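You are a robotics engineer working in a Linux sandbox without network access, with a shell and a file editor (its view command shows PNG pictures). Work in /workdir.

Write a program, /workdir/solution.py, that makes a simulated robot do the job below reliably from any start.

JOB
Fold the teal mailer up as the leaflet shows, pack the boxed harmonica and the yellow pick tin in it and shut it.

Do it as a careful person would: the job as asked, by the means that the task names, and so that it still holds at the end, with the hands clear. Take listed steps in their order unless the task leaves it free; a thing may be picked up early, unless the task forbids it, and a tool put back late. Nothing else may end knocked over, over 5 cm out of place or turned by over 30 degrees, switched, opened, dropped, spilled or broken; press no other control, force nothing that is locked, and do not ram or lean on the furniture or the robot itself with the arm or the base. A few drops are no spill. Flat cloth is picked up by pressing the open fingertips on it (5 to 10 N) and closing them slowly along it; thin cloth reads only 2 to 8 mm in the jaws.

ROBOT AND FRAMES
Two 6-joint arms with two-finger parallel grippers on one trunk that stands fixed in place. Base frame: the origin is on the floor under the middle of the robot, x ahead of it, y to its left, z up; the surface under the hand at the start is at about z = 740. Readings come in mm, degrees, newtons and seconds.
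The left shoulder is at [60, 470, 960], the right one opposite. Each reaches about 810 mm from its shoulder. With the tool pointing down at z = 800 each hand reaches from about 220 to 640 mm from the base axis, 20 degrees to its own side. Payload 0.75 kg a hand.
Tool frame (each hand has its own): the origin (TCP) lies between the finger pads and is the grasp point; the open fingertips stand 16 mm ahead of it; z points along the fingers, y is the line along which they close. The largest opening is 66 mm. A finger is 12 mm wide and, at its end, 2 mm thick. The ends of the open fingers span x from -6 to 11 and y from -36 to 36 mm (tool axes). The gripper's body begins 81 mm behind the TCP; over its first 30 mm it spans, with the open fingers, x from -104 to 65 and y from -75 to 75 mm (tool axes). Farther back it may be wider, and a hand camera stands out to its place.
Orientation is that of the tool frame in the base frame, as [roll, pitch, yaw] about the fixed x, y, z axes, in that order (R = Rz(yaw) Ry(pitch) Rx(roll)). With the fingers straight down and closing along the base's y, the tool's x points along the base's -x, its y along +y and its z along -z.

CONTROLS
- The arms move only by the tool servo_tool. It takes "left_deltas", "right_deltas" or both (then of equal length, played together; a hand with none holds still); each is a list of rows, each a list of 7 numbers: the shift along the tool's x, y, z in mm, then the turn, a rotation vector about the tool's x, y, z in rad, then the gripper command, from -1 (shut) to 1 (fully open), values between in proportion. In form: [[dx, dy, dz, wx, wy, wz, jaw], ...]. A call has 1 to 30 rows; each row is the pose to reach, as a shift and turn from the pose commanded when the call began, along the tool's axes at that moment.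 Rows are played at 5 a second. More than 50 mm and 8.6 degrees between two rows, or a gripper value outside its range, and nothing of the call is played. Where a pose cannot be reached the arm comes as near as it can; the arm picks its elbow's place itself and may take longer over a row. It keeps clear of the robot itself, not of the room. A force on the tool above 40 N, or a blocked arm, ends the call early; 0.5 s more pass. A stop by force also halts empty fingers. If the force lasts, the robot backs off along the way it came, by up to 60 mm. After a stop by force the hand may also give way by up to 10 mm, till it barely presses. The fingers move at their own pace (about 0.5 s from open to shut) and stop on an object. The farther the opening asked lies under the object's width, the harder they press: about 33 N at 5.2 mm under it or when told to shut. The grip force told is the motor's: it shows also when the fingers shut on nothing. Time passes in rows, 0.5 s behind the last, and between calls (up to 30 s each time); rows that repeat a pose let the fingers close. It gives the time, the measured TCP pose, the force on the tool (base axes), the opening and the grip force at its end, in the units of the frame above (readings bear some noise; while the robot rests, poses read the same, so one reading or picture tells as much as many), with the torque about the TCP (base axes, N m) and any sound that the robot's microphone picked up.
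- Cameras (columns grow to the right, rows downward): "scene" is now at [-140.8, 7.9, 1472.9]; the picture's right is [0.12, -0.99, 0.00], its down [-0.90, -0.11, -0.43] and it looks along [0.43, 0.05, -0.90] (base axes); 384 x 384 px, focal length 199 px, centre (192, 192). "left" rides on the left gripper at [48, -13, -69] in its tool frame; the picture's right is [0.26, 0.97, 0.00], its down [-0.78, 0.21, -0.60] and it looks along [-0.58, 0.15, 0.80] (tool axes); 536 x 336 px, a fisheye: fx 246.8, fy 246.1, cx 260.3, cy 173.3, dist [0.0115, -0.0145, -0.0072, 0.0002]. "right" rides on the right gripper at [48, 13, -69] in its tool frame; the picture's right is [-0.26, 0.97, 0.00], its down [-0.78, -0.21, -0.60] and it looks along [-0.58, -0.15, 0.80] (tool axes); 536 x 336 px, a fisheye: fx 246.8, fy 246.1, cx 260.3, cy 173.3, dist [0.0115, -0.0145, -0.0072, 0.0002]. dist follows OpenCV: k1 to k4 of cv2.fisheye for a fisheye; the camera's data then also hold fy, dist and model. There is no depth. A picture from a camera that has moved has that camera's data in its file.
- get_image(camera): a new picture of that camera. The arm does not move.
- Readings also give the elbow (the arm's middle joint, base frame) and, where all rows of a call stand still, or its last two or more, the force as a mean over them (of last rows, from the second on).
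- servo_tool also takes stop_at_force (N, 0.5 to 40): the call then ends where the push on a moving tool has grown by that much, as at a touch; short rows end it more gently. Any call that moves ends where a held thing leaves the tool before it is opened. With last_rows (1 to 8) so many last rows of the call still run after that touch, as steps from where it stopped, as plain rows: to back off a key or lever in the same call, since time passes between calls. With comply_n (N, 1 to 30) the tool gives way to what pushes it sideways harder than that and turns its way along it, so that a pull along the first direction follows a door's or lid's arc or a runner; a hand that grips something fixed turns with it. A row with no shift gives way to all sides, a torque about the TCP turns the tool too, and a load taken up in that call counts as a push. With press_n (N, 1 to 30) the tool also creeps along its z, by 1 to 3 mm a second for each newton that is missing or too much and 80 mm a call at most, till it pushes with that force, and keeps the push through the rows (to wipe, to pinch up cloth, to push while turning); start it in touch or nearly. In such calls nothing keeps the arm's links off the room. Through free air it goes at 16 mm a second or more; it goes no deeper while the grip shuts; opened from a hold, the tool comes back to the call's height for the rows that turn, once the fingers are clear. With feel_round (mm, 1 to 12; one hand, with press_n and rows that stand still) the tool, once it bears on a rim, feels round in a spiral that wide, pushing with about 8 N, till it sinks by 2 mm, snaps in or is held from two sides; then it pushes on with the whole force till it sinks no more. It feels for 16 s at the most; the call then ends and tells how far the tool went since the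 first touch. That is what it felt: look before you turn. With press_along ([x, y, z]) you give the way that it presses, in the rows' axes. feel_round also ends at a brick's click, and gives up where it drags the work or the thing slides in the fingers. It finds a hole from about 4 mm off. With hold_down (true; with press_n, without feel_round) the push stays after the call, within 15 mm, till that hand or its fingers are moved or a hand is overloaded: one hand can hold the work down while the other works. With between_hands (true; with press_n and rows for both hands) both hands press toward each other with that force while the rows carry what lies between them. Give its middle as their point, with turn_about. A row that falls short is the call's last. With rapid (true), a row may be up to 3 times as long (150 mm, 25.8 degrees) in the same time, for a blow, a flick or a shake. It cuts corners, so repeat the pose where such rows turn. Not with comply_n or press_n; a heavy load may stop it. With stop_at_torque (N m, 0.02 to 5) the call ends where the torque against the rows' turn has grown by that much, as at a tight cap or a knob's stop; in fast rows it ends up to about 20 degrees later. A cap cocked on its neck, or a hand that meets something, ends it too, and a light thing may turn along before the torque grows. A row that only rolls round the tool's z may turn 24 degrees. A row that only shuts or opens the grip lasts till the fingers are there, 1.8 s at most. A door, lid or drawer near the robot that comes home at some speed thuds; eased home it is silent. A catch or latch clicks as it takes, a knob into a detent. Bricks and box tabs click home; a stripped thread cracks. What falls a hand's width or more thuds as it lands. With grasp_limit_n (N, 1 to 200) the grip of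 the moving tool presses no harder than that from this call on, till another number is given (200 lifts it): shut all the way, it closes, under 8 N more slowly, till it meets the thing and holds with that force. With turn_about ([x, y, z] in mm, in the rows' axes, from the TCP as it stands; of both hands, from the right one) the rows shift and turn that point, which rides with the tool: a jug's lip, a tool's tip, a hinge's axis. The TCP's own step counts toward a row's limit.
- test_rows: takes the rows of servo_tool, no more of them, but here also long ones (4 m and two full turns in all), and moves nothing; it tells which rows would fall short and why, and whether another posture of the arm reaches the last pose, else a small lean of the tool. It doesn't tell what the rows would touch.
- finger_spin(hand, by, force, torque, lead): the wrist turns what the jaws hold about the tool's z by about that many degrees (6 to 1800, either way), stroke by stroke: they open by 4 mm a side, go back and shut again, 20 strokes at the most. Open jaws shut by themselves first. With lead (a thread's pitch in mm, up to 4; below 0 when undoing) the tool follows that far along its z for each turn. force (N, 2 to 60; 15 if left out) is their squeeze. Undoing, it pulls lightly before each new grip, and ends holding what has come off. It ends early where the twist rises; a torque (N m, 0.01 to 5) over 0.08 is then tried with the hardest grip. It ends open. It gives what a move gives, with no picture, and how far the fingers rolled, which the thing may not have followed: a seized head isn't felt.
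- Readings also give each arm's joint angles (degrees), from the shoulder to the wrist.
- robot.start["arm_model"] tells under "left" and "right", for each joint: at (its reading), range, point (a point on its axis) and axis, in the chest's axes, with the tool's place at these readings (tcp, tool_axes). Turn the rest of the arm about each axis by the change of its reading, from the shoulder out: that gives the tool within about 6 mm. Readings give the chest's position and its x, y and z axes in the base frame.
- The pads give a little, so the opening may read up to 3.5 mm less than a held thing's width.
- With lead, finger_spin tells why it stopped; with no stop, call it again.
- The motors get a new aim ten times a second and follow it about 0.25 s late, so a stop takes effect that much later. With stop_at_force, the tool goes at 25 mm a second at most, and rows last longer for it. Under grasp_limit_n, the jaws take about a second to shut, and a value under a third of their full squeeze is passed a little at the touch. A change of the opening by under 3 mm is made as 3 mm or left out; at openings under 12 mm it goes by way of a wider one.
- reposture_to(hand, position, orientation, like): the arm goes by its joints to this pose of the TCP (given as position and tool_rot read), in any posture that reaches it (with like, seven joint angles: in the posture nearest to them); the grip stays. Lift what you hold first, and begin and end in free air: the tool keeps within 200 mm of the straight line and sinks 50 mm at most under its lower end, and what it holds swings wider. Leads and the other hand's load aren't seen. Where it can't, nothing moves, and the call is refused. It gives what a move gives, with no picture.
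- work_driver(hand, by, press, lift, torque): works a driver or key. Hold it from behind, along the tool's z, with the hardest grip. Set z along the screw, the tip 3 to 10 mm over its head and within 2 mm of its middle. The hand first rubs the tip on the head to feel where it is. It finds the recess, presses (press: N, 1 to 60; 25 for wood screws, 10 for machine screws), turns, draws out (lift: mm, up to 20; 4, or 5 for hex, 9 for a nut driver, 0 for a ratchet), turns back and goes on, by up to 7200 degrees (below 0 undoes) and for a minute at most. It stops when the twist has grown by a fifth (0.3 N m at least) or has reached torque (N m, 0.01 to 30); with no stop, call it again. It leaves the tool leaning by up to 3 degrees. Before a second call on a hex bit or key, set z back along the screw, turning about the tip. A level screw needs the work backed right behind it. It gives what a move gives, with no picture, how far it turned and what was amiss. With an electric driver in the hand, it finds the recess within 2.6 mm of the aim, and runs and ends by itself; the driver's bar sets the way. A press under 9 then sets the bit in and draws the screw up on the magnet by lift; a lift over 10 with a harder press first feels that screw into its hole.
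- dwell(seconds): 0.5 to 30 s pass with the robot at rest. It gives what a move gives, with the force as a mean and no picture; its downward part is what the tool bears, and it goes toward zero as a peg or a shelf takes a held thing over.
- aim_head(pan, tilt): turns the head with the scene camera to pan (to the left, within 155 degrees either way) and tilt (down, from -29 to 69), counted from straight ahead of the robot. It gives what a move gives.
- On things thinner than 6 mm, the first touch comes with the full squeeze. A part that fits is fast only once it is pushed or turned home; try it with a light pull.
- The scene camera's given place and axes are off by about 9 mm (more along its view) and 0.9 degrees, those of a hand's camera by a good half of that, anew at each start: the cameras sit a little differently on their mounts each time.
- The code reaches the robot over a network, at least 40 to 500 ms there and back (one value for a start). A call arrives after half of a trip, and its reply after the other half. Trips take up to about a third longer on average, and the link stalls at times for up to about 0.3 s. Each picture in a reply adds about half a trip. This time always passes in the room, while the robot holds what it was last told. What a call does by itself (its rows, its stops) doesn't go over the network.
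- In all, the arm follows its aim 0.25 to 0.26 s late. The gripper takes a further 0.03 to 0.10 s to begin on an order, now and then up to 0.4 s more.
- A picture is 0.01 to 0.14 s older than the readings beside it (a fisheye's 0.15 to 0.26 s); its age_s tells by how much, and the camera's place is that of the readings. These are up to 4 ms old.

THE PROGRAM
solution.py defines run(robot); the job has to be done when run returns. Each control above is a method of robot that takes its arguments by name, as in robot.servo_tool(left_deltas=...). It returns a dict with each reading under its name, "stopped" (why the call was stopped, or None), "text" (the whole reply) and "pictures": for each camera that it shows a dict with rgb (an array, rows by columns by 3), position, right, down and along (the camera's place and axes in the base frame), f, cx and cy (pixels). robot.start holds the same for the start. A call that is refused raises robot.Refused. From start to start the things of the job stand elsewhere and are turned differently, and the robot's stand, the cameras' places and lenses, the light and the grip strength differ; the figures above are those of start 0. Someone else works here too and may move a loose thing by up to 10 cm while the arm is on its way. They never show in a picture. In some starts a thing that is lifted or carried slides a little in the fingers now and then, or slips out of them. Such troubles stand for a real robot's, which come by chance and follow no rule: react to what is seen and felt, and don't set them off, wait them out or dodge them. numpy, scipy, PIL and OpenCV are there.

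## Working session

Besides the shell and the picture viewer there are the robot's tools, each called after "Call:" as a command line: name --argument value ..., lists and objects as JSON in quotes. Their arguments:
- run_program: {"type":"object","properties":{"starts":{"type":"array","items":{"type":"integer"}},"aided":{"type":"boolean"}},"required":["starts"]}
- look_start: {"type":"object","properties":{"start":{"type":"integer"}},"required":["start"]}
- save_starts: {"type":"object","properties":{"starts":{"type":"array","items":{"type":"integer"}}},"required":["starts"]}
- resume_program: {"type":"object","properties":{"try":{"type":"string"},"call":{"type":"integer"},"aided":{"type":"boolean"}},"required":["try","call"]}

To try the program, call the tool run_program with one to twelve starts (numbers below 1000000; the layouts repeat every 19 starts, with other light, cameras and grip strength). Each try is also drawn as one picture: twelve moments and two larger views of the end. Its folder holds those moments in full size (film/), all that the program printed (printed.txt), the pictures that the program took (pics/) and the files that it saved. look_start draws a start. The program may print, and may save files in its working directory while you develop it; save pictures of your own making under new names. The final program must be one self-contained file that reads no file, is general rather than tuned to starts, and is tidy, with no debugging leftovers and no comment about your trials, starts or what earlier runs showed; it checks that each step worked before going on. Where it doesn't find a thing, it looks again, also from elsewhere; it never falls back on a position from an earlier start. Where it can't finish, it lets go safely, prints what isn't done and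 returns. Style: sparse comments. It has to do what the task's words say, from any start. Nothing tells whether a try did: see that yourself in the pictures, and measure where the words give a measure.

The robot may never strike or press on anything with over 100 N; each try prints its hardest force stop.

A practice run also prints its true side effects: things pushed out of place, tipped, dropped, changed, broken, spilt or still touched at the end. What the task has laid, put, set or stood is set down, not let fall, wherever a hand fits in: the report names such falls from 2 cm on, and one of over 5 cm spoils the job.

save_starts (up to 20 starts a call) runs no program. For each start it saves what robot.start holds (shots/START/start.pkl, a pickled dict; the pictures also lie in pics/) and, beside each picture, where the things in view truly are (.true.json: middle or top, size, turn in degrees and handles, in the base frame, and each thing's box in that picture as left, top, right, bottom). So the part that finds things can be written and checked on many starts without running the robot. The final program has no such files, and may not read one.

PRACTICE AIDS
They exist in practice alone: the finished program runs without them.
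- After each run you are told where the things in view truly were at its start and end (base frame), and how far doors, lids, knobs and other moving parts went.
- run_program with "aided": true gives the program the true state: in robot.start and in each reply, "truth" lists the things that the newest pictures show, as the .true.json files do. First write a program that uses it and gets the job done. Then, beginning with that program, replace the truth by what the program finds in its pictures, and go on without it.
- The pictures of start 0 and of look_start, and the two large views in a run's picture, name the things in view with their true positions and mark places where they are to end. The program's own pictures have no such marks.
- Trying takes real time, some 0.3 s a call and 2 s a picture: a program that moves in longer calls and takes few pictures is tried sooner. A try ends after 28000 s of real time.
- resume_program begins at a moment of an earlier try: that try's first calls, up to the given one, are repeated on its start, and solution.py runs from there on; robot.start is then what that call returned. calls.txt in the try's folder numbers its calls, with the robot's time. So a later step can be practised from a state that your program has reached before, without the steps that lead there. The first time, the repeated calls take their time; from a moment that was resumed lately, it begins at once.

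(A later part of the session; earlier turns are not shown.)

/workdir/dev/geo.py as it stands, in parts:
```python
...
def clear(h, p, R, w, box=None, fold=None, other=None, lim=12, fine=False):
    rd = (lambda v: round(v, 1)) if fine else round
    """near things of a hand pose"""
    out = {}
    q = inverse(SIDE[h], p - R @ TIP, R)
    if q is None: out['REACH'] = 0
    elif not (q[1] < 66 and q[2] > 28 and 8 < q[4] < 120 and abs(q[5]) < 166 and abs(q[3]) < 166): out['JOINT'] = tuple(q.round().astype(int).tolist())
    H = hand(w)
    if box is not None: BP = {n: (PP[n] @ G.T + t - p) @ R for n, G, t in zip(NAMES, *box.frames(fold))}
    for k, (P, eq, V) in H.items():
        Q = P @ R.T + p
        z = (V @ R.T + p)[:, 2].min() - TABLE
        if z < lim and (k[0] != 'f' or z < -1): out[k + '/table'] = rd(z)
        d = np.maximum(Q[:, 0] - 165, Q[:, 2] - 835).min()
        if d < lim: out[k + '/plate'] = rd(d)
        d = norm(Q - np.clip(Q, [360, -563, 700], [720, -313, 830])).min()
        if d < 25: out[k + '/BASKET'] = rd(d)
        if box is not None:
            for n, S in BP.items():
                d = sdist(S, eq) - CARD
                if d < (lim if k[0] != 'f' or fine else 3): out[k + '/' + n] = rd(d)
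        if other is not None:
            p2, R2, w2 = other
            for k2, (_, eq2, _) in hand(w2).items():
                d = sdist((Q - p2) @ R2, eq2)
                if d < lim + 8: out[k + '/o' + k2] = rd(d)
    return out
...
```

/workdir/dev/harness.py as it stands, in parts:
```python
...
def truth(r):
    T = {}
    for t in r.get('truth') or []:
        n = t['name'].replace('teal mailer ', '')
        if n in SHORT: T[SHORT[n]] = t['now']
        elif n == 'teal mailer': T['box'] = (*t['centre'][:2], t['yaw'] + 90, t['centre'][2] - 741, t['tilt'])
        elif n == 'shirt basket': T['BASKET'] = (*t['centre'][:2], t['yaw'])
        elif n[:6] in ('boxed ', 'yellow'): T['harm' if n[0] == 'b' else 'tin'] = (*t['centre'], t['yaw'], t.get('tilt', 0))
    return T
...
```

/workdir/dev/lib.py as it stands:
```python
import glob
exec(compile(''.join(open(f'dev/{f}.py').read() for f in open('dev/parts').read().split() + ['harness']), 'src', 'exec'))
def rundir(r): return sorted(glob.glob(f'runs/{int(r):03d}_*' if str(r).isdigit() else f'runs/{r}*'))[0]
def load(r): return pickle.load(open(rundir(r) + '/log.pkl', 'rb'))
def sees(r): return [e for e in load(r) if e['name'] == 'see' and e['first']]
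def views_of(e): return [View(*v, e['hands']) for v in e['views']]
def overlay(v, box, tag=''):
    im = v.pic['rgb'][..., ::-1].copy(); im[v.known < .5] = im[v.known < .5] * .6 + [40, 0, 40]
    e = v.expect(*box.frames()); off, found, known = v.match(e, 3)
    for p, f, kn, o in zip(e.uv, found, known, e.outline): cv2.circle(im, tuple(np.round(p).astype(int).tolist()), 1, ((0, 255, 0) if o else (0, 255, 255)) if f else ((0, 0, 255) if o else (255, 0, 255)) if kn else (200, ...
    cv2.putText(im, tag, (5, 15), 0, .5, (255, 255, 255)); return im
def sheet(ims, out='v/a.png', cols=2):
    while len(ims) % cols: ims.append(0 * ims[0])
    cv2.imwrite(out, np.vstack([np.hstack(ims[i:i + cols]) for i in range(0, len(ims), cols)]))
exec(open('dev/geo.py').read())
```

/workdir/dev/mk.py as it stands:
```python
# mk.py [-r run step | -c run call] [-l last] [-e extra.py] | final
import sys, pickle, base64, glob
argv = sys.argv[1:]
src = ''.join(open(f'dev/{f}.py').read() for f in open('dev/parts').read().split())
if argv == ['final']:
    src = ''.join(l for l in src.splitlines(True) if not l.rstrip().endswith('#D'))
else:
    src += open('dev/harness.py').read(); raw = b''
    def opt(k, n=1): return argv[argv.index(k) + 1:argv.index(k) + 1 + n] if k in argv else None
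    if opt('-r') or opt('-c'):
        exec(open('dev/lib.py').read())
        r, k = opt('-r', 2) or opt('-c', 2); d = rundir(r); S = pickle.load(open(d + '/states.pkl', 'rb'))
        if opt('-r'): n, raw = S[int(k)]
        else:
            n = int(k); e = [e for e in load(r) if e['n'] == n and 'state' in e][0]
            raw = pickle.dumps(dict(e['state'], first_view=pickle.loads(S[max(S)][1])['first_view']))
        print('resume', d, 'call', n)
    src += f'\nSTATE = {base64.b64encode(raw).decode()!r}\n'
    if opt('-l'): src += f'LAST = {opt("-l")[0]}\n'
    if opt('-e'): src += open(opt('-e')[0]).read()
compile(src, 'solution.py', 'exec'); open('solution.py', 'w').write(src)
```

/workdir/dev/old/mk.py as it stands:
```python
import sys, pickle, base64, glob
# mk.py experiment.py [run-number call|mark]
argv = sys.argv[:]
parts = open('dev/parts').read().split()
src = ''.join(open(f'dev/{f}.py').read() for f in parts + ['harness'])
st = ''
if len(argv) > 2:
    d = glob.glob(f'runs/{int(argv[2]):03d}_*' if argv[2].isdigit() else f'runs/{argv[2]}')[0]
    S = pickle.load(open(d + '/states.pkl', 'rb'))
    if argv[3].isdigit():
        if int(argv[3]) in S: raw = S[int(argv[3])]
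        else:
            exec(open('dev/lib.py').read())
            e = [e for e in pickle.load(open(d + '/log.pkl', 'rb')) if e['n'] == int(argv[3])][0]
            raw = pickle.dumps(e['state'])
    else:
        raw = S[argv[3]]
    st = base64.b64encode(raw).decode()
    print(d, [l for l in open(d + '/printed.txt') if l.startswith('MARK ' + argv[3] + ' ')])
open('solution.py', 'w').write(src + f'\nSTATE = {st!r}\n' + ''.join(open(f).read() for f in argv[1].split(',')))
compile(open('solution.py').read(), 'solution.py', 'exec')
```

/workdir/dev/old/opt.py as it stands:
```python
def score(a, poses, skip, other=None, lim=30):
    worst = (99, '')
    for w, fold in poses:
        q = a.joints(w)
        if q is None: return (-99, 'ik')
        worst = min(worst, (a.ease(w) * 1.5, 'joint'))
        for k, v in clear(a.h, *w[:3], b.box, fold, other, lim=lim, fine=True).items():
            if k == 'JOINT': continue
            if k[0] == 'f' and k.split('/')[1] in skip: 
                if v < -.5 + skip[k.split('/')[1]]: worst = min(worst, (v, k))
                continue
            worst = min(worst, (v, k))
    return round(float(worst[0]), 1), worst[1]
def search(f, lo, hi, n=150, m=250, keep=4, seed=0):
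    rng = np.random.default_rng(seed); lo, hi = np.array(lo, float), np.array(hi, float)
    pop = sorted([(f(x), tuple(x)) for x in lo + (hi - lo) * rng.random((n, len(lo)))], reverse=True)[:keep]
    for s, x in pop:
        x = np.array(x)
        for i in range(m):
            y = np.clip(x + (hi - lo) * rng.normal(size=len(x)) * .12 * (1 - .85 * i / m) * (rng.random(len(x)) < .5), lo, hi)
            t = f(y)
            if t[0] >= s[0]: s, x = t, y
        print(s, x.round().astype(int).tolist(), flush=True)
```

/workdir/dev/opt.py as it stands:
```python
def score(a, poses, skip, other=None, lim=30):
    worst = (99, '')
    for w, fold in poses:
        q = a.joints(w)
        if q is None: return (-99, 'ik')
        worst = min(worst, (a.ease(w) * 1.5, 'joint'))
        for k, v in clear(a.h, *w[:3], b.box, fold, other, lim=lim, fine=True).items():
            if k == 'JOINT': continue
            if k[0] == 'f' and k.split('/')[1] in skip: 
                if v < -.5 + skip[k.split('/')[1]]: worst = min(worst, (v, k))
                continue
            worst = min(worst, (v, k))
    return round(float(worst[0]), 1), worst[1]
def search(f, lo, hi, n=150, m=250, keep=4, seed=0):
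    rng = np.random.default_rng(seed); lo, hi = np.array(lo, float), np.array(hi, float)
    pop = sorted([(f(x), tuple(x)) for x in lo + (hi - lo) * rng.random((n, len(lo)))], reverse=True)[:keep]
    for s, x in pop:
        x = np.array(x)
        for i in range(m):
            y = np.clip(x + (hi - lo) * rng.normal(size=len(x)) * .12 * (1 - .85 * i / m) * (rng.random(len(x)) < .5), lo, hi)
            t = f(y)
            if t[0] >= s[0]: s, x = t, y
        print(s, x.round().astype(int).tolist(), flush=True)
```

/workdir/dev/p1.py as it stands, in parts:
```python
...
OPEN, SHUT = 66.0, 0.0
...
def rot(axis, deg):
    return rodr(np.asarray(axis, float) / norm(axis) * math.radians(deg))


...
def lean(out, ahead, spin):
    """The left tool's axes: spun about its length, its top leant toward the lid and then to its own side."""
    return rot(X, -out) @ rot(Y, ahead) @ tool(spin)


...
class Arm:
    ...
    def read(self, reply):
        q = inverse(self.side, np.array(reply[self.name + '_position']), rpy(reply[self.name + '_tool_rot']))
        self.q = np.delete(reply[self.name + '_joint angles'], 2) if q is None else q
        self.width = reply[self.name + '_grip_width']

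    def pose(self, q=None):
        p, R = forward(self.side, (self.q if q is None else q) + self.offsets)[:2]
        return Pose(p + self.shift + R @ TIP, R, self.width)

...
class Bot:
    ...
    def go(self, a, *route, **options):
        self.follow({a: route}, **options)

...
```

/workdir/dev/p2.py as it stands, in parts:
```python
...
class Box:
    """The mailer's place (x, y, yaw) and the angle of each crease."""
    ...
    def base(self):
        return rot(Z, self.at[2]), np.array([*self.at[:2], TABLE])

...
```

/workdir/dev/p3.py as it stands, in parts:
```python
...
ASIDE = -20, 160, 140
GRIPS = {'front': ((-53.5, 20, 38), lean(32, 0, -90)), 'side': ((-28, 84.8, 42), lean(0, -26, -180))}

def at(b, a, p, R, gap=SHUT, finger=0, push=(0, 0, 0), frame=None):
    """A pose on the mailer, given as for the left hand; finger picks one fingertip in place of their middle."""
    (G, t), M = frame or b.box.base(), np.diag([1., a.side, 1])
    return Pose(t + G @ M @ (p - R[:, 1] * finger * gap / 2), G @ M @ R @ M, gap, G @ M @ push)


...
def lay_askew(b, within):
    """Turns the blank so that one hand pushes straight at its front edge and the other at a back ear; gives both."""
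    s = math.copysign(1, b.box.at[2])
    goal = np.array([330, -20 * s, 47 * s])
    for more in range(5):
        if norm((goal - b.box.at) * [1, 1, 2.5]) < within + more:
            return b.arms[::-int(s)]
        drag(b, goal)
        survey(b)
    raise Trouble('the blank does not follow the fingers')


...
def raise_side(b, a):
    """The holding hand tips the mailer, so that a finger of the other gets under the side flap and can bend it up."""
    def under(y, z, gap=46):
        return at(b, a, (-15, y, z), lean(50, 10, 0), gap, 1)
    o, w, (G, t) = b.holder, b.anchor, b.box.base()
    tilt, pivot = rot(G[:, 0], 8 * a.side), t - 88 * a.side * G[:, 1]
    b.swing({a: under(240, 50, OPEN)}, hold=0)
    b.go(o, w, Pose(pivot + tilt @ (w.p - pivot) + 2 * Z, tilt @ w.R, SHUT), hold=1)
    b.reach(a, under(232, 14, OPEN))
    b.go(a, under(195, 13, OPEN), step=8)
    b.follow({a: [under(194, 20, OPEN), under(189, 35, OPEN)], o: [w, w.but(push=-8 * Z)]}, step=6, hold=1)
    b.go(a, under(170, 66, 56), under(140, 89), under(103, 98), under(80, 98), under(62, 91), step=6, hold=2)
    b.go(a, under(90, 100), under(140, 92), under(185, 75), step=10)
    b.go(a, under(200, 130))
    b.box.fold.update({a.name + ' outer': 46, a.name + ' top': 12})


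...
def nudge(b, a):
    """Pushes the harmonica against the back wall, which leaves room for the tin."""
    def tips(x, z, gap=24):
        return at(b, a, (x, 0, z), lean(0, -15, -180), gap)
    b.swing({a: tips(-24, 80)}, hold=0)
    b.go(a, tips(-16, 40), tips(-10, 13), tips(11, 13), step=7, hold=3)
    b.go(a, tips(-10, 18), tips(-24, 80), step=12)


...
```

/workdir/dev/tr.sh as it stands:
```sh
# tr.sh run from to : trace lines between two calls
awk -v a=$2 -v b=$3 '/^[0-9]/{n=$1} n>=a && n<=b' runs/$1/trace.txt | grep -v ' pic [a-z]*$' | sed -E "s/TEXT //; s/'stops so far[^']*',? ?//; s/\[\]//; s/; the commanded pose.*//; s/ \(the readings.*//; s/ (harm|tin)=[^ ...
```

```bash
cd /workdir && python3 - <<'EOF'
exec(open('dev/lib.py').read())
for r, ns in (('058_start8', (68,69,70,71,115,116,117)), ('058_start10', (73,74,75))):
  for e in load(r):
    if e['name']=='servo_tool' and e['n'] in ns:
        R=e['r']; s=e['state']; box=s['box']; G,t=box.base(); P=[]
        for a in s['arms']: a.read(R); P.append(a.pose())
        T=truth(R); bx=Box(box.at, {**box.fold, 'front': T.get('F', 0)})
        print(r, e['n'], [((w.p-t)@G).round() for w in P], 'FL', (np.array(R['left_ft_force'])@G).round(), 'FR', (np.array(R['right_ft_force'])@G).round(), T.get('F'), clear('left', *P[0][:3], bx, None, P[1][:3], lim=14, fine=True))
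EOF
```

```text
058_start8 68 [array([-88.,  31.,  13.]), array([22.,  5.,  6.])] FL [-7.  1.  4.] FR [ 3. -2. 26.] 7.6 {'f+/base': np.float64(10.4), 'f+/front': np.float64(9.6), 'f-/front': np.float64(5.2)}
058_start8 69 [array([-69.,  29.,  40.]), array([23.,  5.,  6.])] FL [-35.   5.   0.] FR [ 2. -7. 27.] 35.0 {'f+/ocam': np.float64(8.7), 'f-/front': np.float64(-3.1)}
058_start8 70 [array([-9., 62., 41.]), array([38.,  8.,  6.])] FL [-15.  -2.   6.] FR [ 6. -3. 27.] 103.8 {'f-/front': np.float64(-4.3), 'f-/left front ear': np.float64(-4.0)}
058_start8 71 [array([ 0., 62., 34.]), array([38.,  8.,  6.])] FL [-11.  -1.   6.] FR [ 6. -2. 26.] 124.6 {'f+/of+': np.float64(17.7), 'f+/orail': np.float64(21.9), 'f-/front': np.float64(-5.7), 'f-/left front ear': np.float64(-4.7), 'rail/orail': np.float64(19.5)}
058_start8 115 [array([-49.,  30.,  52.]), array([22.,  2.,  6.])] FL [-9. -0.  2.] FR [ 0.  4. 24.] 66.5 {'f+/ocam': np.float64(7.4), 'f-/front': np.float64(5.5)}
058_start8 116 [array([-39.,  31.,  48.]), array([22.,  2.,  6.])] FL [-10.  -1.   1.] FR [ 1.  3. 24.] 70.1 {'f+/of+': np.float64(19.2), 'f+/ocam': np.float64(8.3), 'f-/front': np.float64(0.5)}
058_start8 117 [array([-9., 66., 41.]), array([22.,  2.,  6.])] FL [-17.  -2.   7.] FR [ 0.  2. 24.] 137.7 {'f+/front': np.float64(10.4), 'f+/of+': np.float64(13.9), 'f+/orail': np.float64(17.8), 'f-/front': np.float64(1.7), 'f-/left front ear': np.float64(8.9)}
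058_start10 73 [array([-87.,  30.,  13.]), array([24.,  4.,  6.])] FL [-6.  1.  5.] FR [ 3. -2. 27.] 9.2 {'f+/base': np.float64(10.8), 'f+/front': np.float64(10.0), 'f-/front': np.float64(4.7)}
058_start10 74 [array([-46.,  29.,  55.]), array([24.,  4.,  6.])] FL [-14.  -1.   4.] FR [ 3. -2. 26.] 67.5 {'f+/ocam': np.float64(4.3), 'f-/front': np.float64(1.8)}
058_start10 75 [array([-10.,  64.,  41.]), array([24.,  4.,  6.])] FL [-17.  -1.   6.] FR [ 2. -1. 27.] 137.0 {'f+/front': np.float64(9.4), 'f+/of+': np.float64(15.4), 'f+/orail': np.float64(18.7), 'f-/front': np.float64(2.0), 'f-/left front ear': np.float64(10.5)}
```

```bash
cd /workdir && python3 - <<'EOF'
s = open('dev/p3.py').read()
s = s.replace("goal = np.array([330, -20 * s, 47 * s])", "goal = np.array([348, -20 * s, 47 * s])")
s = s.replace("rot(G[:, 0], 8 * a.side)", "rot(G[:, 0], 10.5 * a.side)").replace("tilt @ (w.p - pivot) + 2 * Z", "tilt @ (w.p - pivot) + 4 * Z")
s = s.replace("under(232, 14, OPEN)", "under(236, 11, OPEN)").replace("under(195, 13, OPEN)", "under(195, 11, OPEN)")
open('dev/p3.py', 'w').write(s)
s = open('dev/geo.py').read()
s = s.replace("Q[:, 0] - 165", "Q[:, 0] - 177")
open('dev/geo.py', 'w').write(s)
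EOF
for at in "334,8,9" "349,-68,-34"; do echo "#### $at"; python3 dev/dry.py "b.box=Box(($at)); LIM=6; steps(1,2)" ; done; python3 dev/dry.py "LIM=6; steps(3,12)" | cut -c1-200
```

```text
#### 334,8,9
== 1 raise the front wall
16 raise_front:1074 r 28 {'r:f-/ocam': 4}
17 raise_front:1075 r 61 {'r:f-/ocam': 7, 'r:f-/of-': 9, 'r:f-/orail': 14}
18 raise_front:1076 r 17 {'r:f-/of-': 11}
== 2 raise the back wall
#### 349,-68,-34
== 1 raise the front wall
1 drag:1000 lr 18 {'r:cam/BASKET': 16}
2 drag:1002 lr 4 {'r:cam/BASKET': 2, 'r:rail/BASKET': 16}
3 drag:1005 lr 9 {'r:rail/BASKET': 15, 'r:cam/BASKET': 2}
4 drag:1011 lr 23 {'r:cam/BASKET': 22}
16 raise_front:1074 l 28 {'l:f+/ocam': 4}
17 raise_front:1075 l 61 {'l:f+/ocam': 7, 'l:f+/of+': 9, 'l:f+/orail': 14}
18 raise_front:1076 l 17 {'l:f+/of+': 11}
== 2 raise the back wall
45 raise_back:1124 r 4 {'r:mount/BASKET': 16}
== 3 fold the left ears in
== 4 fold the right ears in
== 5 raise, roll and lock the right side wall
101 take:981 l 15 {'l:rail/left wing': -9, 'l:rail/lid': -2}
106 raise_side:1187 r 3 {'r:mount/BASKET': 16, 'r:arm/BASKET': 24}
107 raise_side:1188 r 6 {'r:mount/BASKET': 20}
127 roll_side:1229 r 6 {'r:rail/omount': 12}
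128 press_top:1234 r 1 {'r:rail/omount': 13}
== 6 raise, roll and lock the left side wall
141 take:981 r 18 {'r:rail/right wing': -14}
162 roll_side:1229 l 6 {'l:rail/omount': 12}
163 press_top:1234 l 1 {'l:rail/omount': 13}
== 7 bend the tuck flap
== 8 bend the left wing
189 turn_wing:1305 l 30 {'l:rail/omount': 9}
190 turn_wing:1306 l 11 {'l:rail/omount': 9}
== 9 bend the right wing
== 10 pack the harmonica
227 take:981 l 19 {'l:mount/plate': 4}
246 nudge:1422 l 16 {'l:mount/plate': -1}
247 nudge:1423 l 8 {'l:mount/plate': 2}
== 11 pack the pick tin
253 pick:1402 r 2 {'r:cam/BASKET': 23}
254 pick:1403 r 4 {'r:cam/BASKET': 0}
255 pick:1404 r 5 {'r:f+/BASKET': 18, 'r:cam/BASKET': 0}
256 pack:1440 r 4 {'r:f+/BASKET': 19, 'r:cam/BASKET': 3}
257 pack:1442 r 5 {'r:cam/BASKET': 20}
259 pack:1445 r 7 {'r:cam/tuck': 5}
== 12 shut the lid
283 shut_lid:1495 l 5 {'l:rail/tuck': -10}
284 shut_lid:1496 l 11 {'l:rail/tuck': -9}
```

```bash
cd /workdir && python3 - <<'EOF'
s = open('dev/p3.py').read()
s = s.replace("'side': ((-28, 84.8, 42), lean(0, -26, -180))", "'side': ((-28, 84.8, 44), lean(0, -25, -180))")
s = s.replace("return at(b, a, (x, 0, z), lean(0, -15, -180), gap)", "return at(b, a, (x, 0, z), lean(0, -12, -180), gap)")
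s = s.replace("tips(-10, 13), tips(11, 13)", "tips(-10, 15), tips(11, 15)").replace("b.go(a, tips(-10, 18), tips(-24, 80), step=12)", "b.go(a, tips(-10, 20), tips(-24, 80), step=12)")
open('dev/p3.py', 'w').write(s)
import json, glob
for k in range(19):
    T = {t['name']: t for t in json.load(open(glob.glob(f'shots/{k}/pics/*scene.true.json')[0]))} if glob.glob(f'shots/{k}/pics/*scene.true.json') else {}
    print(k, [(n[:8], T[n]['centre'][:2]) for n in T if n in ('shirt basket','yellow pick tin','mailer leaflet')], end='; ')
EOF
ls shots; python3 dev/dry.py "
L=[(289,1,17),(297,-37,8),(242,-18,-3),(369,18,34),(334,8,9),(349,-68,-34),(282,35,31),(336,-39,-31),(265,-22,-25),(288,6,20),(326,67,-28),(294,60,-27),(342,-42,33),(266,-2,28),(242,-2,0),(339,-4,32),(321,17,-34),(295,34,-34),(321,45,32)]
for k,p in enumerate(L):
    b.box=Box(p); print('#',k,end=' ')
    for a in b.arms: put(a, parked(a))
    lay_askew(b,12)
" | cut -c1-150
```

```text
0
1
10
11
12
13
14
15
16
17
18
2
3
4
5
6
7
8
9
# 0 # 1 # 2 # 3 # 4 # 5 31 drag:1000 lr 18 {'r:cam/BASKET': 16}
32 drag:1002 lr 4 {'r:cam/BASKET': 2, 'r:rail/BASKET': 16}
33 drag:1005 lr 9 {'r:rail/BASKET': 15, 'r:cam/BASKET': 2}
34 drag:1011 lr 23 {'r:cam/BASKET': 22}
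# 6 # 7 # 8 # 9 # 10 # 11 # 12 # 13 # 14 # 15 # 16 # 17 # 18 Traceback (most recent call last):
  File "<stdin>", line 8, in <module>
TypeError: string indices must be integers, not 'str'
```

```bash
cd /workdir && python3 - <<'EOF'
import json, glob
for k in range(19):
    J = json.load(open(glob.glob(f'shots/{k}/pics/*scene.true.json')[0])); J = J if isinstance(J, list) else [v for v in J.values() if isinstance(v, list)][0]
    T = {t['name']: t for t in J}
    print(k, [T[n]['centre'][:2] for n in T if n in ('shirt basket','mailer leaflet')], end='; ')
EOF
python3 dev/dry.py "
b.box=Box((349,-68,-34)); a=b.right
for out in (5,15,25,35,45):
  for ah in (0,-10,-20,-30):
    w=at(b,a,(118,112,10),lean(out,ah,-90)); V=hand_hulls(0)['cam']@w.R.T+w.p
    print(out,ah,round(a.ease(at(b,a,(118,95,3),lean(out,ah,-90)),at(b,a,(118,125,43),lean(out,ah,-90)))),V.min(0).round(),V.max(0).round()[0])
"
```

```text
0 []; 1 []; 2 []; 3 []; 4 []; 5 []; 6 []; 7 []; 8 []; 9 []; 10 []; 11 []; 12 []; 13 []; 14 []; 15 []; 16 []; 17 []; 18 []; 5 0 33 [ 323. -301.  824.] 384.0
5 -10 29 [ 308. -291.  818.] 372.0
5 -20 30 [ 294. -283.  810.] 360.0
5 -30 36 [ 282. -275.  800.] 348.0
15 0 19 [ 313. -314.  811.] 377.0
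15 -10 14 [ 299. -304.  805.] 364.0
15 -20 18 [ 286. -293.  798.] 352.0
15 -30 27 [ 276. -285.  788.] 340.0
25 0 8 [ 306. -326.  796.] 370.0
25 -10 -99 [ 292. -316.  791.] 358.0
25 -20 11 [ 280. -305.  783.] 346.0
25 -30 24 [ 270. -293.  774.] 334.0
35 0 12 [ 300. -335.  779.] 365.0
35 -10 -99 [ 286. -326.  775.] 352.0
35 -20 16 [ 275. -315.  768.] 340.0
35 -30 27 [ 267. -302.  760.] 329.0
45 0 5 [ 295. -341.  762.] 361.0
45 -10 -99 [ 283. -332.  758.] 348.0
45 -20 8 [ 272. -321.  753.] 336.0
45 -30 27 [ 264. -308.  745.] 325.0
```

```bash
cd /workdir && python3 - <<'EOF'
import json, glob
for k in range(19):
    T = {}
    for f in glob.glob(f'shots/{k}/pics/*.true.json'):
        J = json.load(open(f)); J = J if isinstance(J, list) else [v for v in J.values() if isinstance(v, list)][0]
        T.update({t['name']: t for t in J})
    print(k, [T[n]['centre'][:2] for n in T if n in ('shirt basket','yellow pick tin')], end='; ')
EOF
python3 dev/mk.py
```

```text
0 [[335.0, -280.0]]; 1 [[335.0, -280.0]]; 2 [[285.0, -280.0]]; 3 [[335.0, -280.0]]; 4 [[335.0, -280.0]]; 5 [[335.0, -280.0]]; 6 [[335.0, -280.0]]; 7 [[335.0, -280.0]]; 8 [[335.0, -280.0]]; 9 [[335.0, -280.0]]; 10 [[335.0, -280.0]]; 11 [[335.0, -280.0]]; 12 [[335.0, -280.0]]; 13 [[335.0, -280.0]]; 14 [[285.0, -280.0]]; 15 [[335.0, -280.0]]; 16 [[285.0, -280.0]]; 17 [[335.0, -280.0]]; 18 [[335.0, -280.0]]; 
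```

```bash
cd /workdir && for r in 058_start14 058_start10; do awk '/== 10/,0' runs/$r/trace.txt | grep -E '#|pack|nudge|shut_lid' | grep -v ' pic [a-z]*$' | grep -E '#|(harm|tin|lid|tuck)=' | sed -E "s/TEXT //; s/'stops so far[^']*',? ?//; s/\[\]//" | cut -c1-130 | awk 'NR>0' | sed -n '1,60p' | grep -v -E 'see 2|hover|glimpse'; done | head -90
```

```text
   # close 0.85 [360.5 405.2  69.4] turn 180
453 pack:1422 l4:-169,409,29 e0,1,-1 w33.3 harm=360/406/776/-112/0
454 pack:1424 l10:-17,187,34 e-2,2,2 w33.3 harm=382/139/781/-120/10
455 pack:1426 l3:-27,162,91 e1,2,1 w33.3 harm=359/124/837/-120/24
456 pack:1427 l8:-24,0,88 e0,0,3 w33.3 harm=284/-18/835/-120/25
459 pack:1429 l14:24,0,15 e1,0,2 w33.3 harm=325/-43/763/-120/22
460 pack:1430 l4:24,0,15 e1,0,2 w42.4 harm=327/-44/753/-118/0
463 nudge:1404 l16:12,0,16 e1,0,3 w24.4 box=307/-34/-30/0/0 harm=337/-49/753/-120/0
   # see 1 far8 96/100 308,-34,-30 jump 0,-1,0 err 1,0,0
   # inside harmonica 0.99 [33.9  1.4  0. ] 90
   # close 1.0 [ 287.7 -280.8    0.1] turn 150
480 pack:1422 r4:104,-222,30 e-1,2,0 w48.6 tin=286/-279/774/-90/0
481 pack:1424 r3:27,-183,30 e-1,-3,0 w48.6 tin=239/-206/773/-90/1
482 pack:1426 r4:-13,-137,78 e-1,-2,-2 w48.6 tin=227/-147/822/-90/8
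483 pack:1427 r7:-25,1,76 e-1,1,-2 w48.6 tin=286/-21/820/-90/7
487 pack:1429 r11:-18,0,7 e-1,0,-1 w48.6 tin=292/-26/751/-90/0
488 pack:1430 r4:-17,0,7 e0,0,-1 w58.8 tin=293/-26/751/-90/0
   # see 1 far8 102/104 308,-34,-30 jump 0,0,0 err 1,0,0
   # inside pick tin 1.0 [-14.2   0.7   0. ] 30
502 shut_lid:1465 r7:55,1,38 e1,1,-4 w55.6 box=304/-33/-30/0/0 harm=335/-48/753/-120/0 tin=290/-25/751/-90/0
503 shut_lid:1466 l9:-22,159,142 e-2,-1,2 w66.0 box=304/-32/-30/0/0 harm=334/-48/753/-120/0
   # see 1 far16 165/169 306,-33,-30 jump -4,0,0 err 2,-1,0 *lid=-8(-8) *tuck=56(57)
505 shut_lid:1468 l11:43,24,238 e-1,2,1 w38.0 box=303/-32/-30/0/0 harm=334/-47/753/-120/0 tin=290/-24/751/-90/0
508 shut_lid:1474 l4:52,16,201 e2,2,4 w38.0 lid=-6 tuck=59
509 shut_lid:1474 l9:22,15,185 e4,3,4 w38.0 B=91 lid=5 tuck=71
510 shut_lid:1474 l9:-3,15,160 e5,4,6 w40.8 lid=19 tuck=84
511 shut_lid:1474 l7:-15,13,131 e4,2,2 w43.7 lid=32 tuck=102
512 shut_lid:1474 l4:-17,13,118 e4,2,4 w44.2 lid=38 tuck=108
513 shut_lid:1474 l4:-16,13,105 e4,1,2 w42.1 lid=45 tuck=116
514 shut_lid:1474 l3:-16,12,99 e4,0,4 w43.4 lid=48 tuck=119
515 shut_lid:1474 l3:-16,13,93 e5,0,6 w47.1 harm=334/-48/753/-120/0 lid=51
516 shut_lid:1474 l3:-17,13,86 e6,-1,7 w49.4 harm=334/-47/753/-120/0 lid=56
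517 shut_lid:1474 l3:-20,14,78 e4,-1,5 w55.6 box=304/-32/-30/0/0 lid=63 tuck=111
518 shut_lid:1477 l5:-24,14,85 e3,2,0 w66.0 box=303/-32/-30/0/0 lid=64 tin=289/-24/751/-90/0 tuck=105
519 shut_lid:1478 l11:-29,14,65 e3,2,-1 w66.0 lid=91 tuck=88
   # close 1.0 [440.7 354.2 159.4] turn 180
435 pack:1422 l4:-73,405,31 e2,0,1 w33.5 harm=439/354/776/-21/0 
436 pack:1424 l22:-14,184,34 e1,-1,2 w33.5 harm=382/132/780/-120/11 
437 pack:1426 l3:-29,159,90 e-1,-1,0 w33.5 harm=355/119/836/-120/24 
438 pack:1427 l8:-26,-2,90 e-2,-2,5 w33.5 harm=279/-22/836/-120/24 
442 pack:1429 l14:22,0,14 e-1,0,1 w33.5 harm=322/-45/760/-120/22 
443 pack:1430 l4:22,1,13 e-1,1,0 w42.4 harm=323/-45/753/-120/0 
446 nudge:1404 l16:10,-1,13 e-1,-1,0 w24.3 box=307/-36/-30/0/0 harm=334/-51/753/-120/0 
   # see 1 far8 99/102 308,-37,-30 jump 2,-1,0 err 1,-1,0
   # inside harmonica 0.76 [31.6  0.7  0. ] 88
   # close 1.0 [ 336.2 -281.5   -0. ] turn 150
461 pack:1422 r4:146,-198,31 e0,1,1 w48.6 tin=336/-280/775/-91/0 
462 pack:1424 r4:28,-181,31 e0,-1,1 w48.6 tin=243/-208/775/-91/0 
463 pack:1426 r4:-11,-136,79 e1,-1,-1 w48.6 tin=230/-149/822/-91/8 
464 pack:1427 r7:-24,1,79 e0,1,1 w48.6 tin=287/-23/822/-90/8 
465 pack:1429 r11:-16,1,9 e1,1,1 w48.6 tin=294/-28/752/-91/0 
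466 pack:1430 r4:-17,0,9 e0,0,1 w58.6 tin=294/-29/751/-90/0 
   # see 1 far8 97/100 310,-37,-30 jump 1,0,0 err 3,-1,0
   # inside pick tin 1.0 [-12.3   0.6   0. ] 29
480 shut_lid:1465 r7:57,1,42 e3,1,0 w55.6 box=304/-35/-30/0/0 harm=332/-50/753/-120/0 tin=292/-27/751/-91/0 
481 shut_lid:1466 l9:-20,157,139 e0,-3,-1 w65.9 box=304/-34/-30/0/0 harm=331/-50/753/-120/0 
   # see 1 far16 164/169 307,-37,-30 jump -4,0,0 err 3,-3,0 *lid=-8(-8) *tuck=56(56)
483 shut_lid:1468 l11:44,22,237 e0,0,1 w38.1 tin=291/-27/751/-91/0 
485 shut_lid:1474 l4:51,15,199 e2,2,3 w37.8 lid=-6 tuck=60 
486 shut_lid:1474 l8:20,16,185 e2,3,4 w37.8 B=91 lid=5 tuck=70 
487 shut_lid:1474 l9:-3,16,160 e4,4,5 w40.8 lid=19 tuck=86 
488 shut_lid:1474 l7:-16,14,130 e1,3,1 w43.7 box=303/-34/-30/0/0 lid=33 tuck=101 
489 shut_lid:1474 l4:-17,13,115 e2,3,0 w41.9 lid=40 tuck=111 
490 shut_lid:1474 l3:-17,13,107 e1,2,1 w44.8 lid=43 tuck=114 
491 shut_lid:1474 l3:-17,13,99 e0,2,2 w42.9 lid=48 tuck=119 
492 shut_lid:1474 l3:-17,13,92 e1,1,3 w46.7 lid=52 
493 shut_lid:1474 l3:-17,13,84 e2,0,3 w50.5 lid=56 
494 shut_lid:1474 l3:-18,14,79 e3,0,4 w54.0 lid=61 tuck=116 
495 shut_lid:1477 l5:-23,14,86 e4,2,2 w65.9 harm=330/-50/753/-120/0 tin=290/-27/751/-90/0 tuck=106 
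496 shut_lid:1478 l11:-31,16,65 e1,3,-1 w65.6 F=89 box=301/-33/-29/0/0 harm=329/-49/753/-120/0 lid=91 tin=289/-26/751/-90/0 tuck=8
```

```bash
cd /workdir && ls dev && wc -l dev/p1.py dev/p2.py dev/p3.py && cat dev/p1.py
```

```text
dry.py
geo.py
harness.py
lib.py
mk.py
mont.py
old
opt.py
ov.py
p1.py
p2.py
p3.py
parts
pv.py
tacc.py
tr.sh
tsee.py
  372 dev/p1.py
  524 dev/p2.py
  653 dev/p3.py
 1549 total
"""Folds the teal mailer, packs the harmonica and the pick tin in it and shuts it.

Lengths are in mm and angles in degrees. The mailer's frame lies in the middle of its base, with x toward the lid.
"""
import math
import re
from collections import namedtuple
from contextlib import suppress

import cv2
import numpy as np
from scipy.ndimage import map_coordinates
from scipy.optimize import least_squares
from scipy.spatial.transform import Rotation

X, Y, Z = np.eye(3)
SIDE = {'left': 1, 'right': -1}
TABLE = 740.0
OPEN, SHUT = 66.0, 0.0


class Trouble(Exception):
    """A move did not work out."""


def check(good, otherwise):
    if not good:
        raise Trouble(otherwise)


# Geometry

def sin(deg):
    return math.sin(math.radians(deg))


def cos(deg):
    return math.cos(math.radians(deg))


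def norm(v):
    return np.linalg.norm(v, axis=-1)


def rodr(v):
    return cv2.Rodrigues(np.asarray(v, float))[0]


def rot(axis, deg):
    return rodr(np.asarray(axis, float) / norm(axis) * math.radians(deg))


def rpy(angles):
    return Rotation.from_euler('xyz', angles, degrees=True).as_matrix()


def rotvec(R):
    return Rotation.from_matrix(R).as_rotvec()


def angle(Ra, Rb):
    return math.degrees(norm(rotvec(Ra.T @ Rb)))


def yawed(degrees):
    return Rotation.from_rotvec(np.outer(degrees, Z), degrees=True).as_matrix()


def tool(spin):
    return rot(Z, spin) @ np.diag([-1.0, 1.0, -1.0])


def lean(out, ahead, spin):
    """The left tool's axes: spun about its length, its top leant toward the lid and then to its own side."""
    return rot(X, -out) @ rot(Y, ahead) @ tool(spin)


class Pose(namedtuple('Pose', 'p R gap push', defaults=(OPEN, np.zeros(3)))):
    """The point between the fingertips, the tool's axes, the opening and the force put on the work."""

    def but(self, **changes):
        return self._replace(**changes)

    def moved(self, shift):
        return self._replace(p=self.p + shift)

    def back(self, distance):
        return self.moved(-distance * self.R[:, 2])

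    def toward(self, other, steps):
        turn = rotvec(self.R.T @ other.R)
        return [Pose(self.p + t * (other.p - self.p), self.R @ rodr(t * turn), self.gap + t * (other.gap - self.gap),
                     self.push + t * (other.push - self.push)) for t in np.arange(1, steps + 1) / steps]


# The arms

TIP = np.array([3.6, 0, 15.7])
WRIST_AXES = np.array([[0, 0, 1.0], [0, 1, 0], [-1, 0, 0]])
LOW, HIGH = np.array([-170, -100, 22, -171, 4, -172]), np.array([170, 68, 176, 171, 123, 172])
STIFFNESS = np.array([1.3, 3.5, 4.4, .75, 2.0, .2])
SLACK = np.array([[.32, .85, .45, .14, .11, .22], [.32, .5, .55, .25, .11, .3]])


def shoulder(side):
    return np.array([60, 470 * side, 960.0])


def forward(side, q):
    """The TCP, its axes, the elbow and the wrist."""
    upper = rot(Z, -side * q[0]) @ rot(Y, q[1])
    lower = upper @ rot(Y, q[2] - 90)
    elbow = shoulder(side) + upper @ [59.55, 0, 300]
    wrist = elbow + 300 * lower[:, 0]
    R = lower @ rot(X, -side * q[3]) @ rot(Y, q[4]) @ rot(X, -side * q[5]) @ WRIST_AXES
    return wrist + 199.7 * R[:, 2], R, elbow, wrist


def inverse(side, p, R):
    w = p - 199.7 * R[:, 2] - shoulder(side)
    upper, crook = math.hypot(59.55, 300), math.atan2(59.55, 300)
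    bend = (w @ w - upper ** 2 - 300 ** 2) / (2 * upper * 300)
    if abs(bend) > 1:
        return None
    bend = math.acos(bend)
    lift = math.atan2(norm(w[:2]), w[2]) - math.atan2(300 * math.sin(bend), upper + 300 * math.cos(bend))
    yaw, q1, q2 = np.degrees([math.atan2(w[1], w[0]), lift - crook, bend + crook])
    M = (rot(Z, yaw) @ rot(Y, q1 + q2 - 90)).T @ R @ WRIST_AXES.T
    q3, q4, q5 = np.degrees([math.atan2(M[1, 0], -M[2, 0]), math.acos(np.clip(M[0, 0], -1, 1)),
                             math.atan2(M[0, 1], M[0, 2])])
    return np.array([-side * yaw, q1, q2, -side * q3, q4, -side * q5])


def hand_parts(gap):
    """Corners of the hand's convex parts, in the tool's axes from between the fingertips."""
    def block(xs, ys, zs):
        return [(x, y, -z) for x in xs for y in ys for z in zs]
    parts = [block((-19, 14), (-75, 75), (96, 122)), block((-108, -24), (-23, 23), (113, 171)),
             block((32, 62), (-26, 26), (80, 108)), block((-31, 26), (-33, 33), (122, 330))]
    finger = [((-5, 5), (0, 2), 0), ((-20, 13), (4, 20), 40), ((-24, 16), (5, 36), 52),
              ((-26, 17), (7, 42), 75), ((-28, 18), (8, 44), 97)]
    for side in (1, -1):
        cuts = [block(xs, [side * (gap / 2 + y) for y in ys], [z]) for xs, ys, z in finger]
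        parts += [p + q for p, q in zip(cuts, cuts[1:])]
    return np.array(parts, float)


def camera_of(pic):
    return np.array(pic['position'], float), np.array([pic['right'], pic['down'], pic['along']], float).T


def nominal_mount(side):
    right, along = np.array([.256 * side, .9667, 0]), np.array([-.5768, .1528 * side, .8025])
    right /= norm(right)
    along -= right * (along @ right)
    along /= norm(along)
    return np.array([48, -13 * side, -69.]), np.array([right, np.cross(along, right), along]).T


class Arm:
    """One arm, with the offsets of its joints and a model of their softness and friction."""

    def __init__(self, name, start):
        self.name, self.side = name, SIDE[name]
        self.offsets, self.shift = np.zeros(6), np.zeros(3)
        p, angles = np.array(start[name + '_position'], float), np.array(start[name + '_tool_rot'])
        c, C = camera_of(start['pictures'][name])
        self.told_mount = (c - p) @ rpy(angles), rpy(angles).T @ C
        self.mount = nominal_mount(self.side)
        self.read(start)
        self.aim, self.way, self.slack, self.unsure = self.q, np.ones(6), SLACK.copy(), False
        self.wish = self.q + self.give(self.q, 0 * Z)
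        self.command = Pose(forward(self.side, self.wish)[0], rpy(90 * np.round(angles / 90)))
        self.goal = self.pose()

    def read(self, reply):
        q = inverse(self.side, np.array(reply[self.name + '_position']), rpy(reply[self.name + '_tool_rot']))
        self.q = np.delete(reply[self.name + '_joint angles'], 2) if q is None else q
        self.width = reply[self.name + '_grip_width']

    def pose(self, q=None):
        p, R = forward(self.side, (self.q if q is None else q) + self.offsets)[:2]
        return Pose(p + self.shift + R @ TIP, R, self.width)

    def camera(self, q):
        w = self.pose(q)
        return w.p + w.R @ (self.mount[0] - TIP), w.R @ self.mount[1]

    def error(self):
        return self.pose().p - self.goal.p

    def joints(self, w):
        q = inverse(self.side, w.p - w.R @ TIP - self.shift, w.R)
        if q is not None and ((LOW < q - self.offsets) & (q - self.offsets < HIGH)).all():
            return q - self.offsets
        return None

    def ease(self, *poses):
        """How many degrees the joints keep from their limits over these poses."""
        Q = [self.joints(w) for w in poses]
        if any(q is None for q in Q):
            return -99
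        return min(np.minimum(q - LOW, (HIGH - q) * [1, 3, 1, 1, 1, 1]).min() for q in Q)

    def carry(self, q, p, gap):
        """Keeps the wrist joints of q and brings the fingertips as near to p as the arm can."""
        for _ in range(3):
            now = self.pose(q).p
            J = np.array([self.pose(q + e).p - now for e in np.eye(6)[:3]])
            q = np.clip(q + np.r_[np.linalg.solve(J @ J.T + .3 * np.eye(3), J @ (p - now)), 0, 0, 0], LOW, HIGH)
        return q, self.pose(q).but(gap=gap)

    def give(self, q, push):
        """How far the soft joints yield to the arm's weight and to a push on the work."""
        def work(q):
            p, R, elbow, wrist = forward(self.side, q)
            return 3 * p[2] + 4.5 * wrist[2] + 4 * elbow[2] + push @ (p + R @ TIP)
        return (np.array([work(q + .01 * e) for e in np.eye(6)]) - work(q)) / math.radians(10) / STIFFNESS

    def order(self, q, gap):
        return Pose(*forward(self.side, q)[:2], gap)

    def friction(self):
        return np.where(self.way > 0, self.slack[1], -self.slack[0])

    def lead(self, q, w):
        """The command that brings the joints to q against their give and friction."""
        self.aim, self.goal = q, w
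        wish = q + self.give(q, w.push)
        moves = abs(wish - self.wish) > .03
        self.way = np.where(moves, np.sign(wish - self.wish), self.way)
        self.wish = np.where(moves, wish, self.wish)
        return self.order(wish + self.friction(), w.gap)

    def relax(self):
        """After a stop the robot commands each arm to just bear its own weight."""
        q = self.q + self.give(self.q, 0 * Z) + (self.slack[1] - self.slack[0]) / 2
        self.command, self.unsure = self.order(q, self.command.gap), True

    def learn(self, gain):
        """Adapts the friction, or after a stop the command itself, to where the arm came to rest in free air."""
        if self.unsure or norm(self.error()) > 7:
            self.command = self.order(self.wish + self.friction() + self.q - self.aim, self.command.gap)
            self.unsure = False
            return
        k = (self.way > 0).astype(int), np.arange(6)
        lag = np.clip((self.aim - self.q) * self.way, -.6, .6)
        self.slack[k] = np.clip(self.slack[k] + gain * lag, SLACK[k] - .4, SLACK[k] + .5)


def spaced(last, rows):
    """Fills in rows wherever a step is longer than the robot takes."""
    filled = []
    for row in rows:
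        n = math.ceil(max(max(norm(w.p - u.p) / 46, angle(u.R, w.R) / 8.2, 1) for u, w in zip(last, row)))
        filled += zip(*[u.toward(w, n) for u, w in zip(last, row)])
        last = row
    return filled


class Bot:
    """Both arms, and what is known of the mailer and of the hold on it."""

    def __init__(self, robot):
        self.robot = robot
        self.arms = self.left, self.right = [Arm(name, robot.start) for name in SIDE]
        self.box, self.loose, self.first_view = None, {}, None
        self.holder, self.held, self.anchor = None, None, None
        self.clicks = 0

    def other(self, a):
        return self.right if a is self.left else self.left

    def call(self, name, **options):
        try:
            return getattr(self.robot, name)(**options)
        except self.robot.Refused as why:
            for a in self.arms:
                a.relax()
            raise Trouble(str(why))

    def play(self, paths, **options):
        """paths: for each arm, rows of joint angles with the pose that they stand for."""
        rows = list(zip(*[[a.lead(q, w) for q, w in path] for a, path in paths.items()]))
        while rows:
            rows = spaced([a.command for a in paths], rows)
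            for a, column in zip(paths, zip(*rows[:30])):
                u, a.command = a.command, column[-1]
                options[a.name + '_deltas'] = [
                    np.r_[(w.p - u.p) @ u.R, rotvec(u.R.T @ w.R), np.clip(w.gap / 33 - 1, -1, 1)].tolist()
                    for w in column]
            reply = self.call('servo_tool', **options)
            self.clicks += reply['text'].count('click')
            for a in self.arms:
                a.read(reply)
            stop = reply['stopped']
            if not stop:
                rows = rows[30:]
                continue
            for a in self.arms:
                a.relax()
            row = re.search(r'row (\d+)', stop)
            # Card that slides off a finger counts as a lost grip; the jaws' opening tells a real one.
            if not row or 'left the tool' not in stop:
                raise Trouble(stop)
            rows = rows[max(1, int(row[1]) - 1):]

    def swing(self, targets, hold=1):
        """Moves through free air: the fingertips on a straight line, the wrist joint by joint."""
        ends = {a: a.joints(w) for a, w in targets.items()}
        if any(q is None for q in ends.values()):
            raise Trouble('a pose is out of reach')
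        n = math.ceil(max(max(norm(w.p - a.goal.p) / 30, abs(ends[a] - a.aim)[3:].sum() / 7, 1)
                          for a, w in targets.items()))
        paths = {}
        for a, w in targets.items():
            line = zip(np.linspace(a.aim, ends[a], n + 1), np.linspace(a.pose(a.aim).p, w.p, n + 1))
            path = [a.carry(q, p, w.gap) for q, p in line]
            paths[a] = path[1:] + path[-1:] * hold
        self.play(paths)
        if hold:
            for a in targets:
                a.learn(.25)

    def follow(self, routes, step=25, turn=5, hold=0, **options):
        """routes: for each arm, an equal number of poses to pass on straight lines."""
        last, poses = [a.goal for a in routes], []
        for legs in zip(*routes.values()):
            n = max(max(norm(w.p - u.p) / step, angle(u.R, w.R) / turn, norm(w.push - u.push) / 4, 1)
                    for u, w in zip(last, legs))
            poses += zip(*[u.toward(w, math.ceil(n - 1e-6)) for u, w in zip(last, legs)])
            last = legs
        paths = {a: [(a.joints(w), w) for w in column] for a, column in zip(routes, zip(*poses))}
        if any(q is None for path in paths.values() for q, _ in path):
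            raise Trouble('a path is out of reach')
        self.play({a: path + path[-1:] * hold for a, path in paths.items()}, **options)

    def go(self, a, *route, **options):
        self.follow({a: route}, **options)

    def settle(self, a, within=1.6):
        for _ in range(3):
            if norm(a.error()) < within:
                break
            a.learn(.5)
            a.way = np.where(abs(a.aim - a.q) > .12, np.sign(a.aim - a.q), a.way)
            self.play({a: [(a.aim, a.goal)]})

    def reach(self, a, w, within=2, **options):
        self.go(a, w, hold=1, **options)
        self.settle(a, within)

    def insist(self, a):
        """Pushes on as hard as it takes to bring the fingertips to their goal."""
        way = a.goal.push / norm(a.goal.push)
        soft = (a.pose(a.aim + a.give(a.aim, way) - a.give(a.aim, 0 * Z)).p - a.pose(a.aim).p) @ way
        for _ in range(3):
            more = np.clip(-.8 * a.error() @ way / soft, -1, 2.5)
            self.go(a, a.goal.but(push=a.goal.push + more * way), hold=6)

    def picture(self, a):
        """A picture of the hand's camera, with the joint angles at which it was taken."""
        pic = self.call('get_image', camera=a.name)['pictures'][a.name]
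        c, C = camera_of(pic)
        R = Rotation.from_matrix(C @ a.told_mount[1].T).as_matrix()
        q = inverse(a.side, c - R @ a.told_mount[0], R)
        return dict(pic, q=a.q if q is None else q)

    def view(self, a=None):
        """The view of a hand's camera, or else of the head's."""
        pic = self.picture(a) if a else self.call('get_image', camera='scene')['pictures']['scene']
        return View(pic, *(a.camera(pic['q']) if a else camera_of(pic)), [arm.pose() for arm in self.arms])
```

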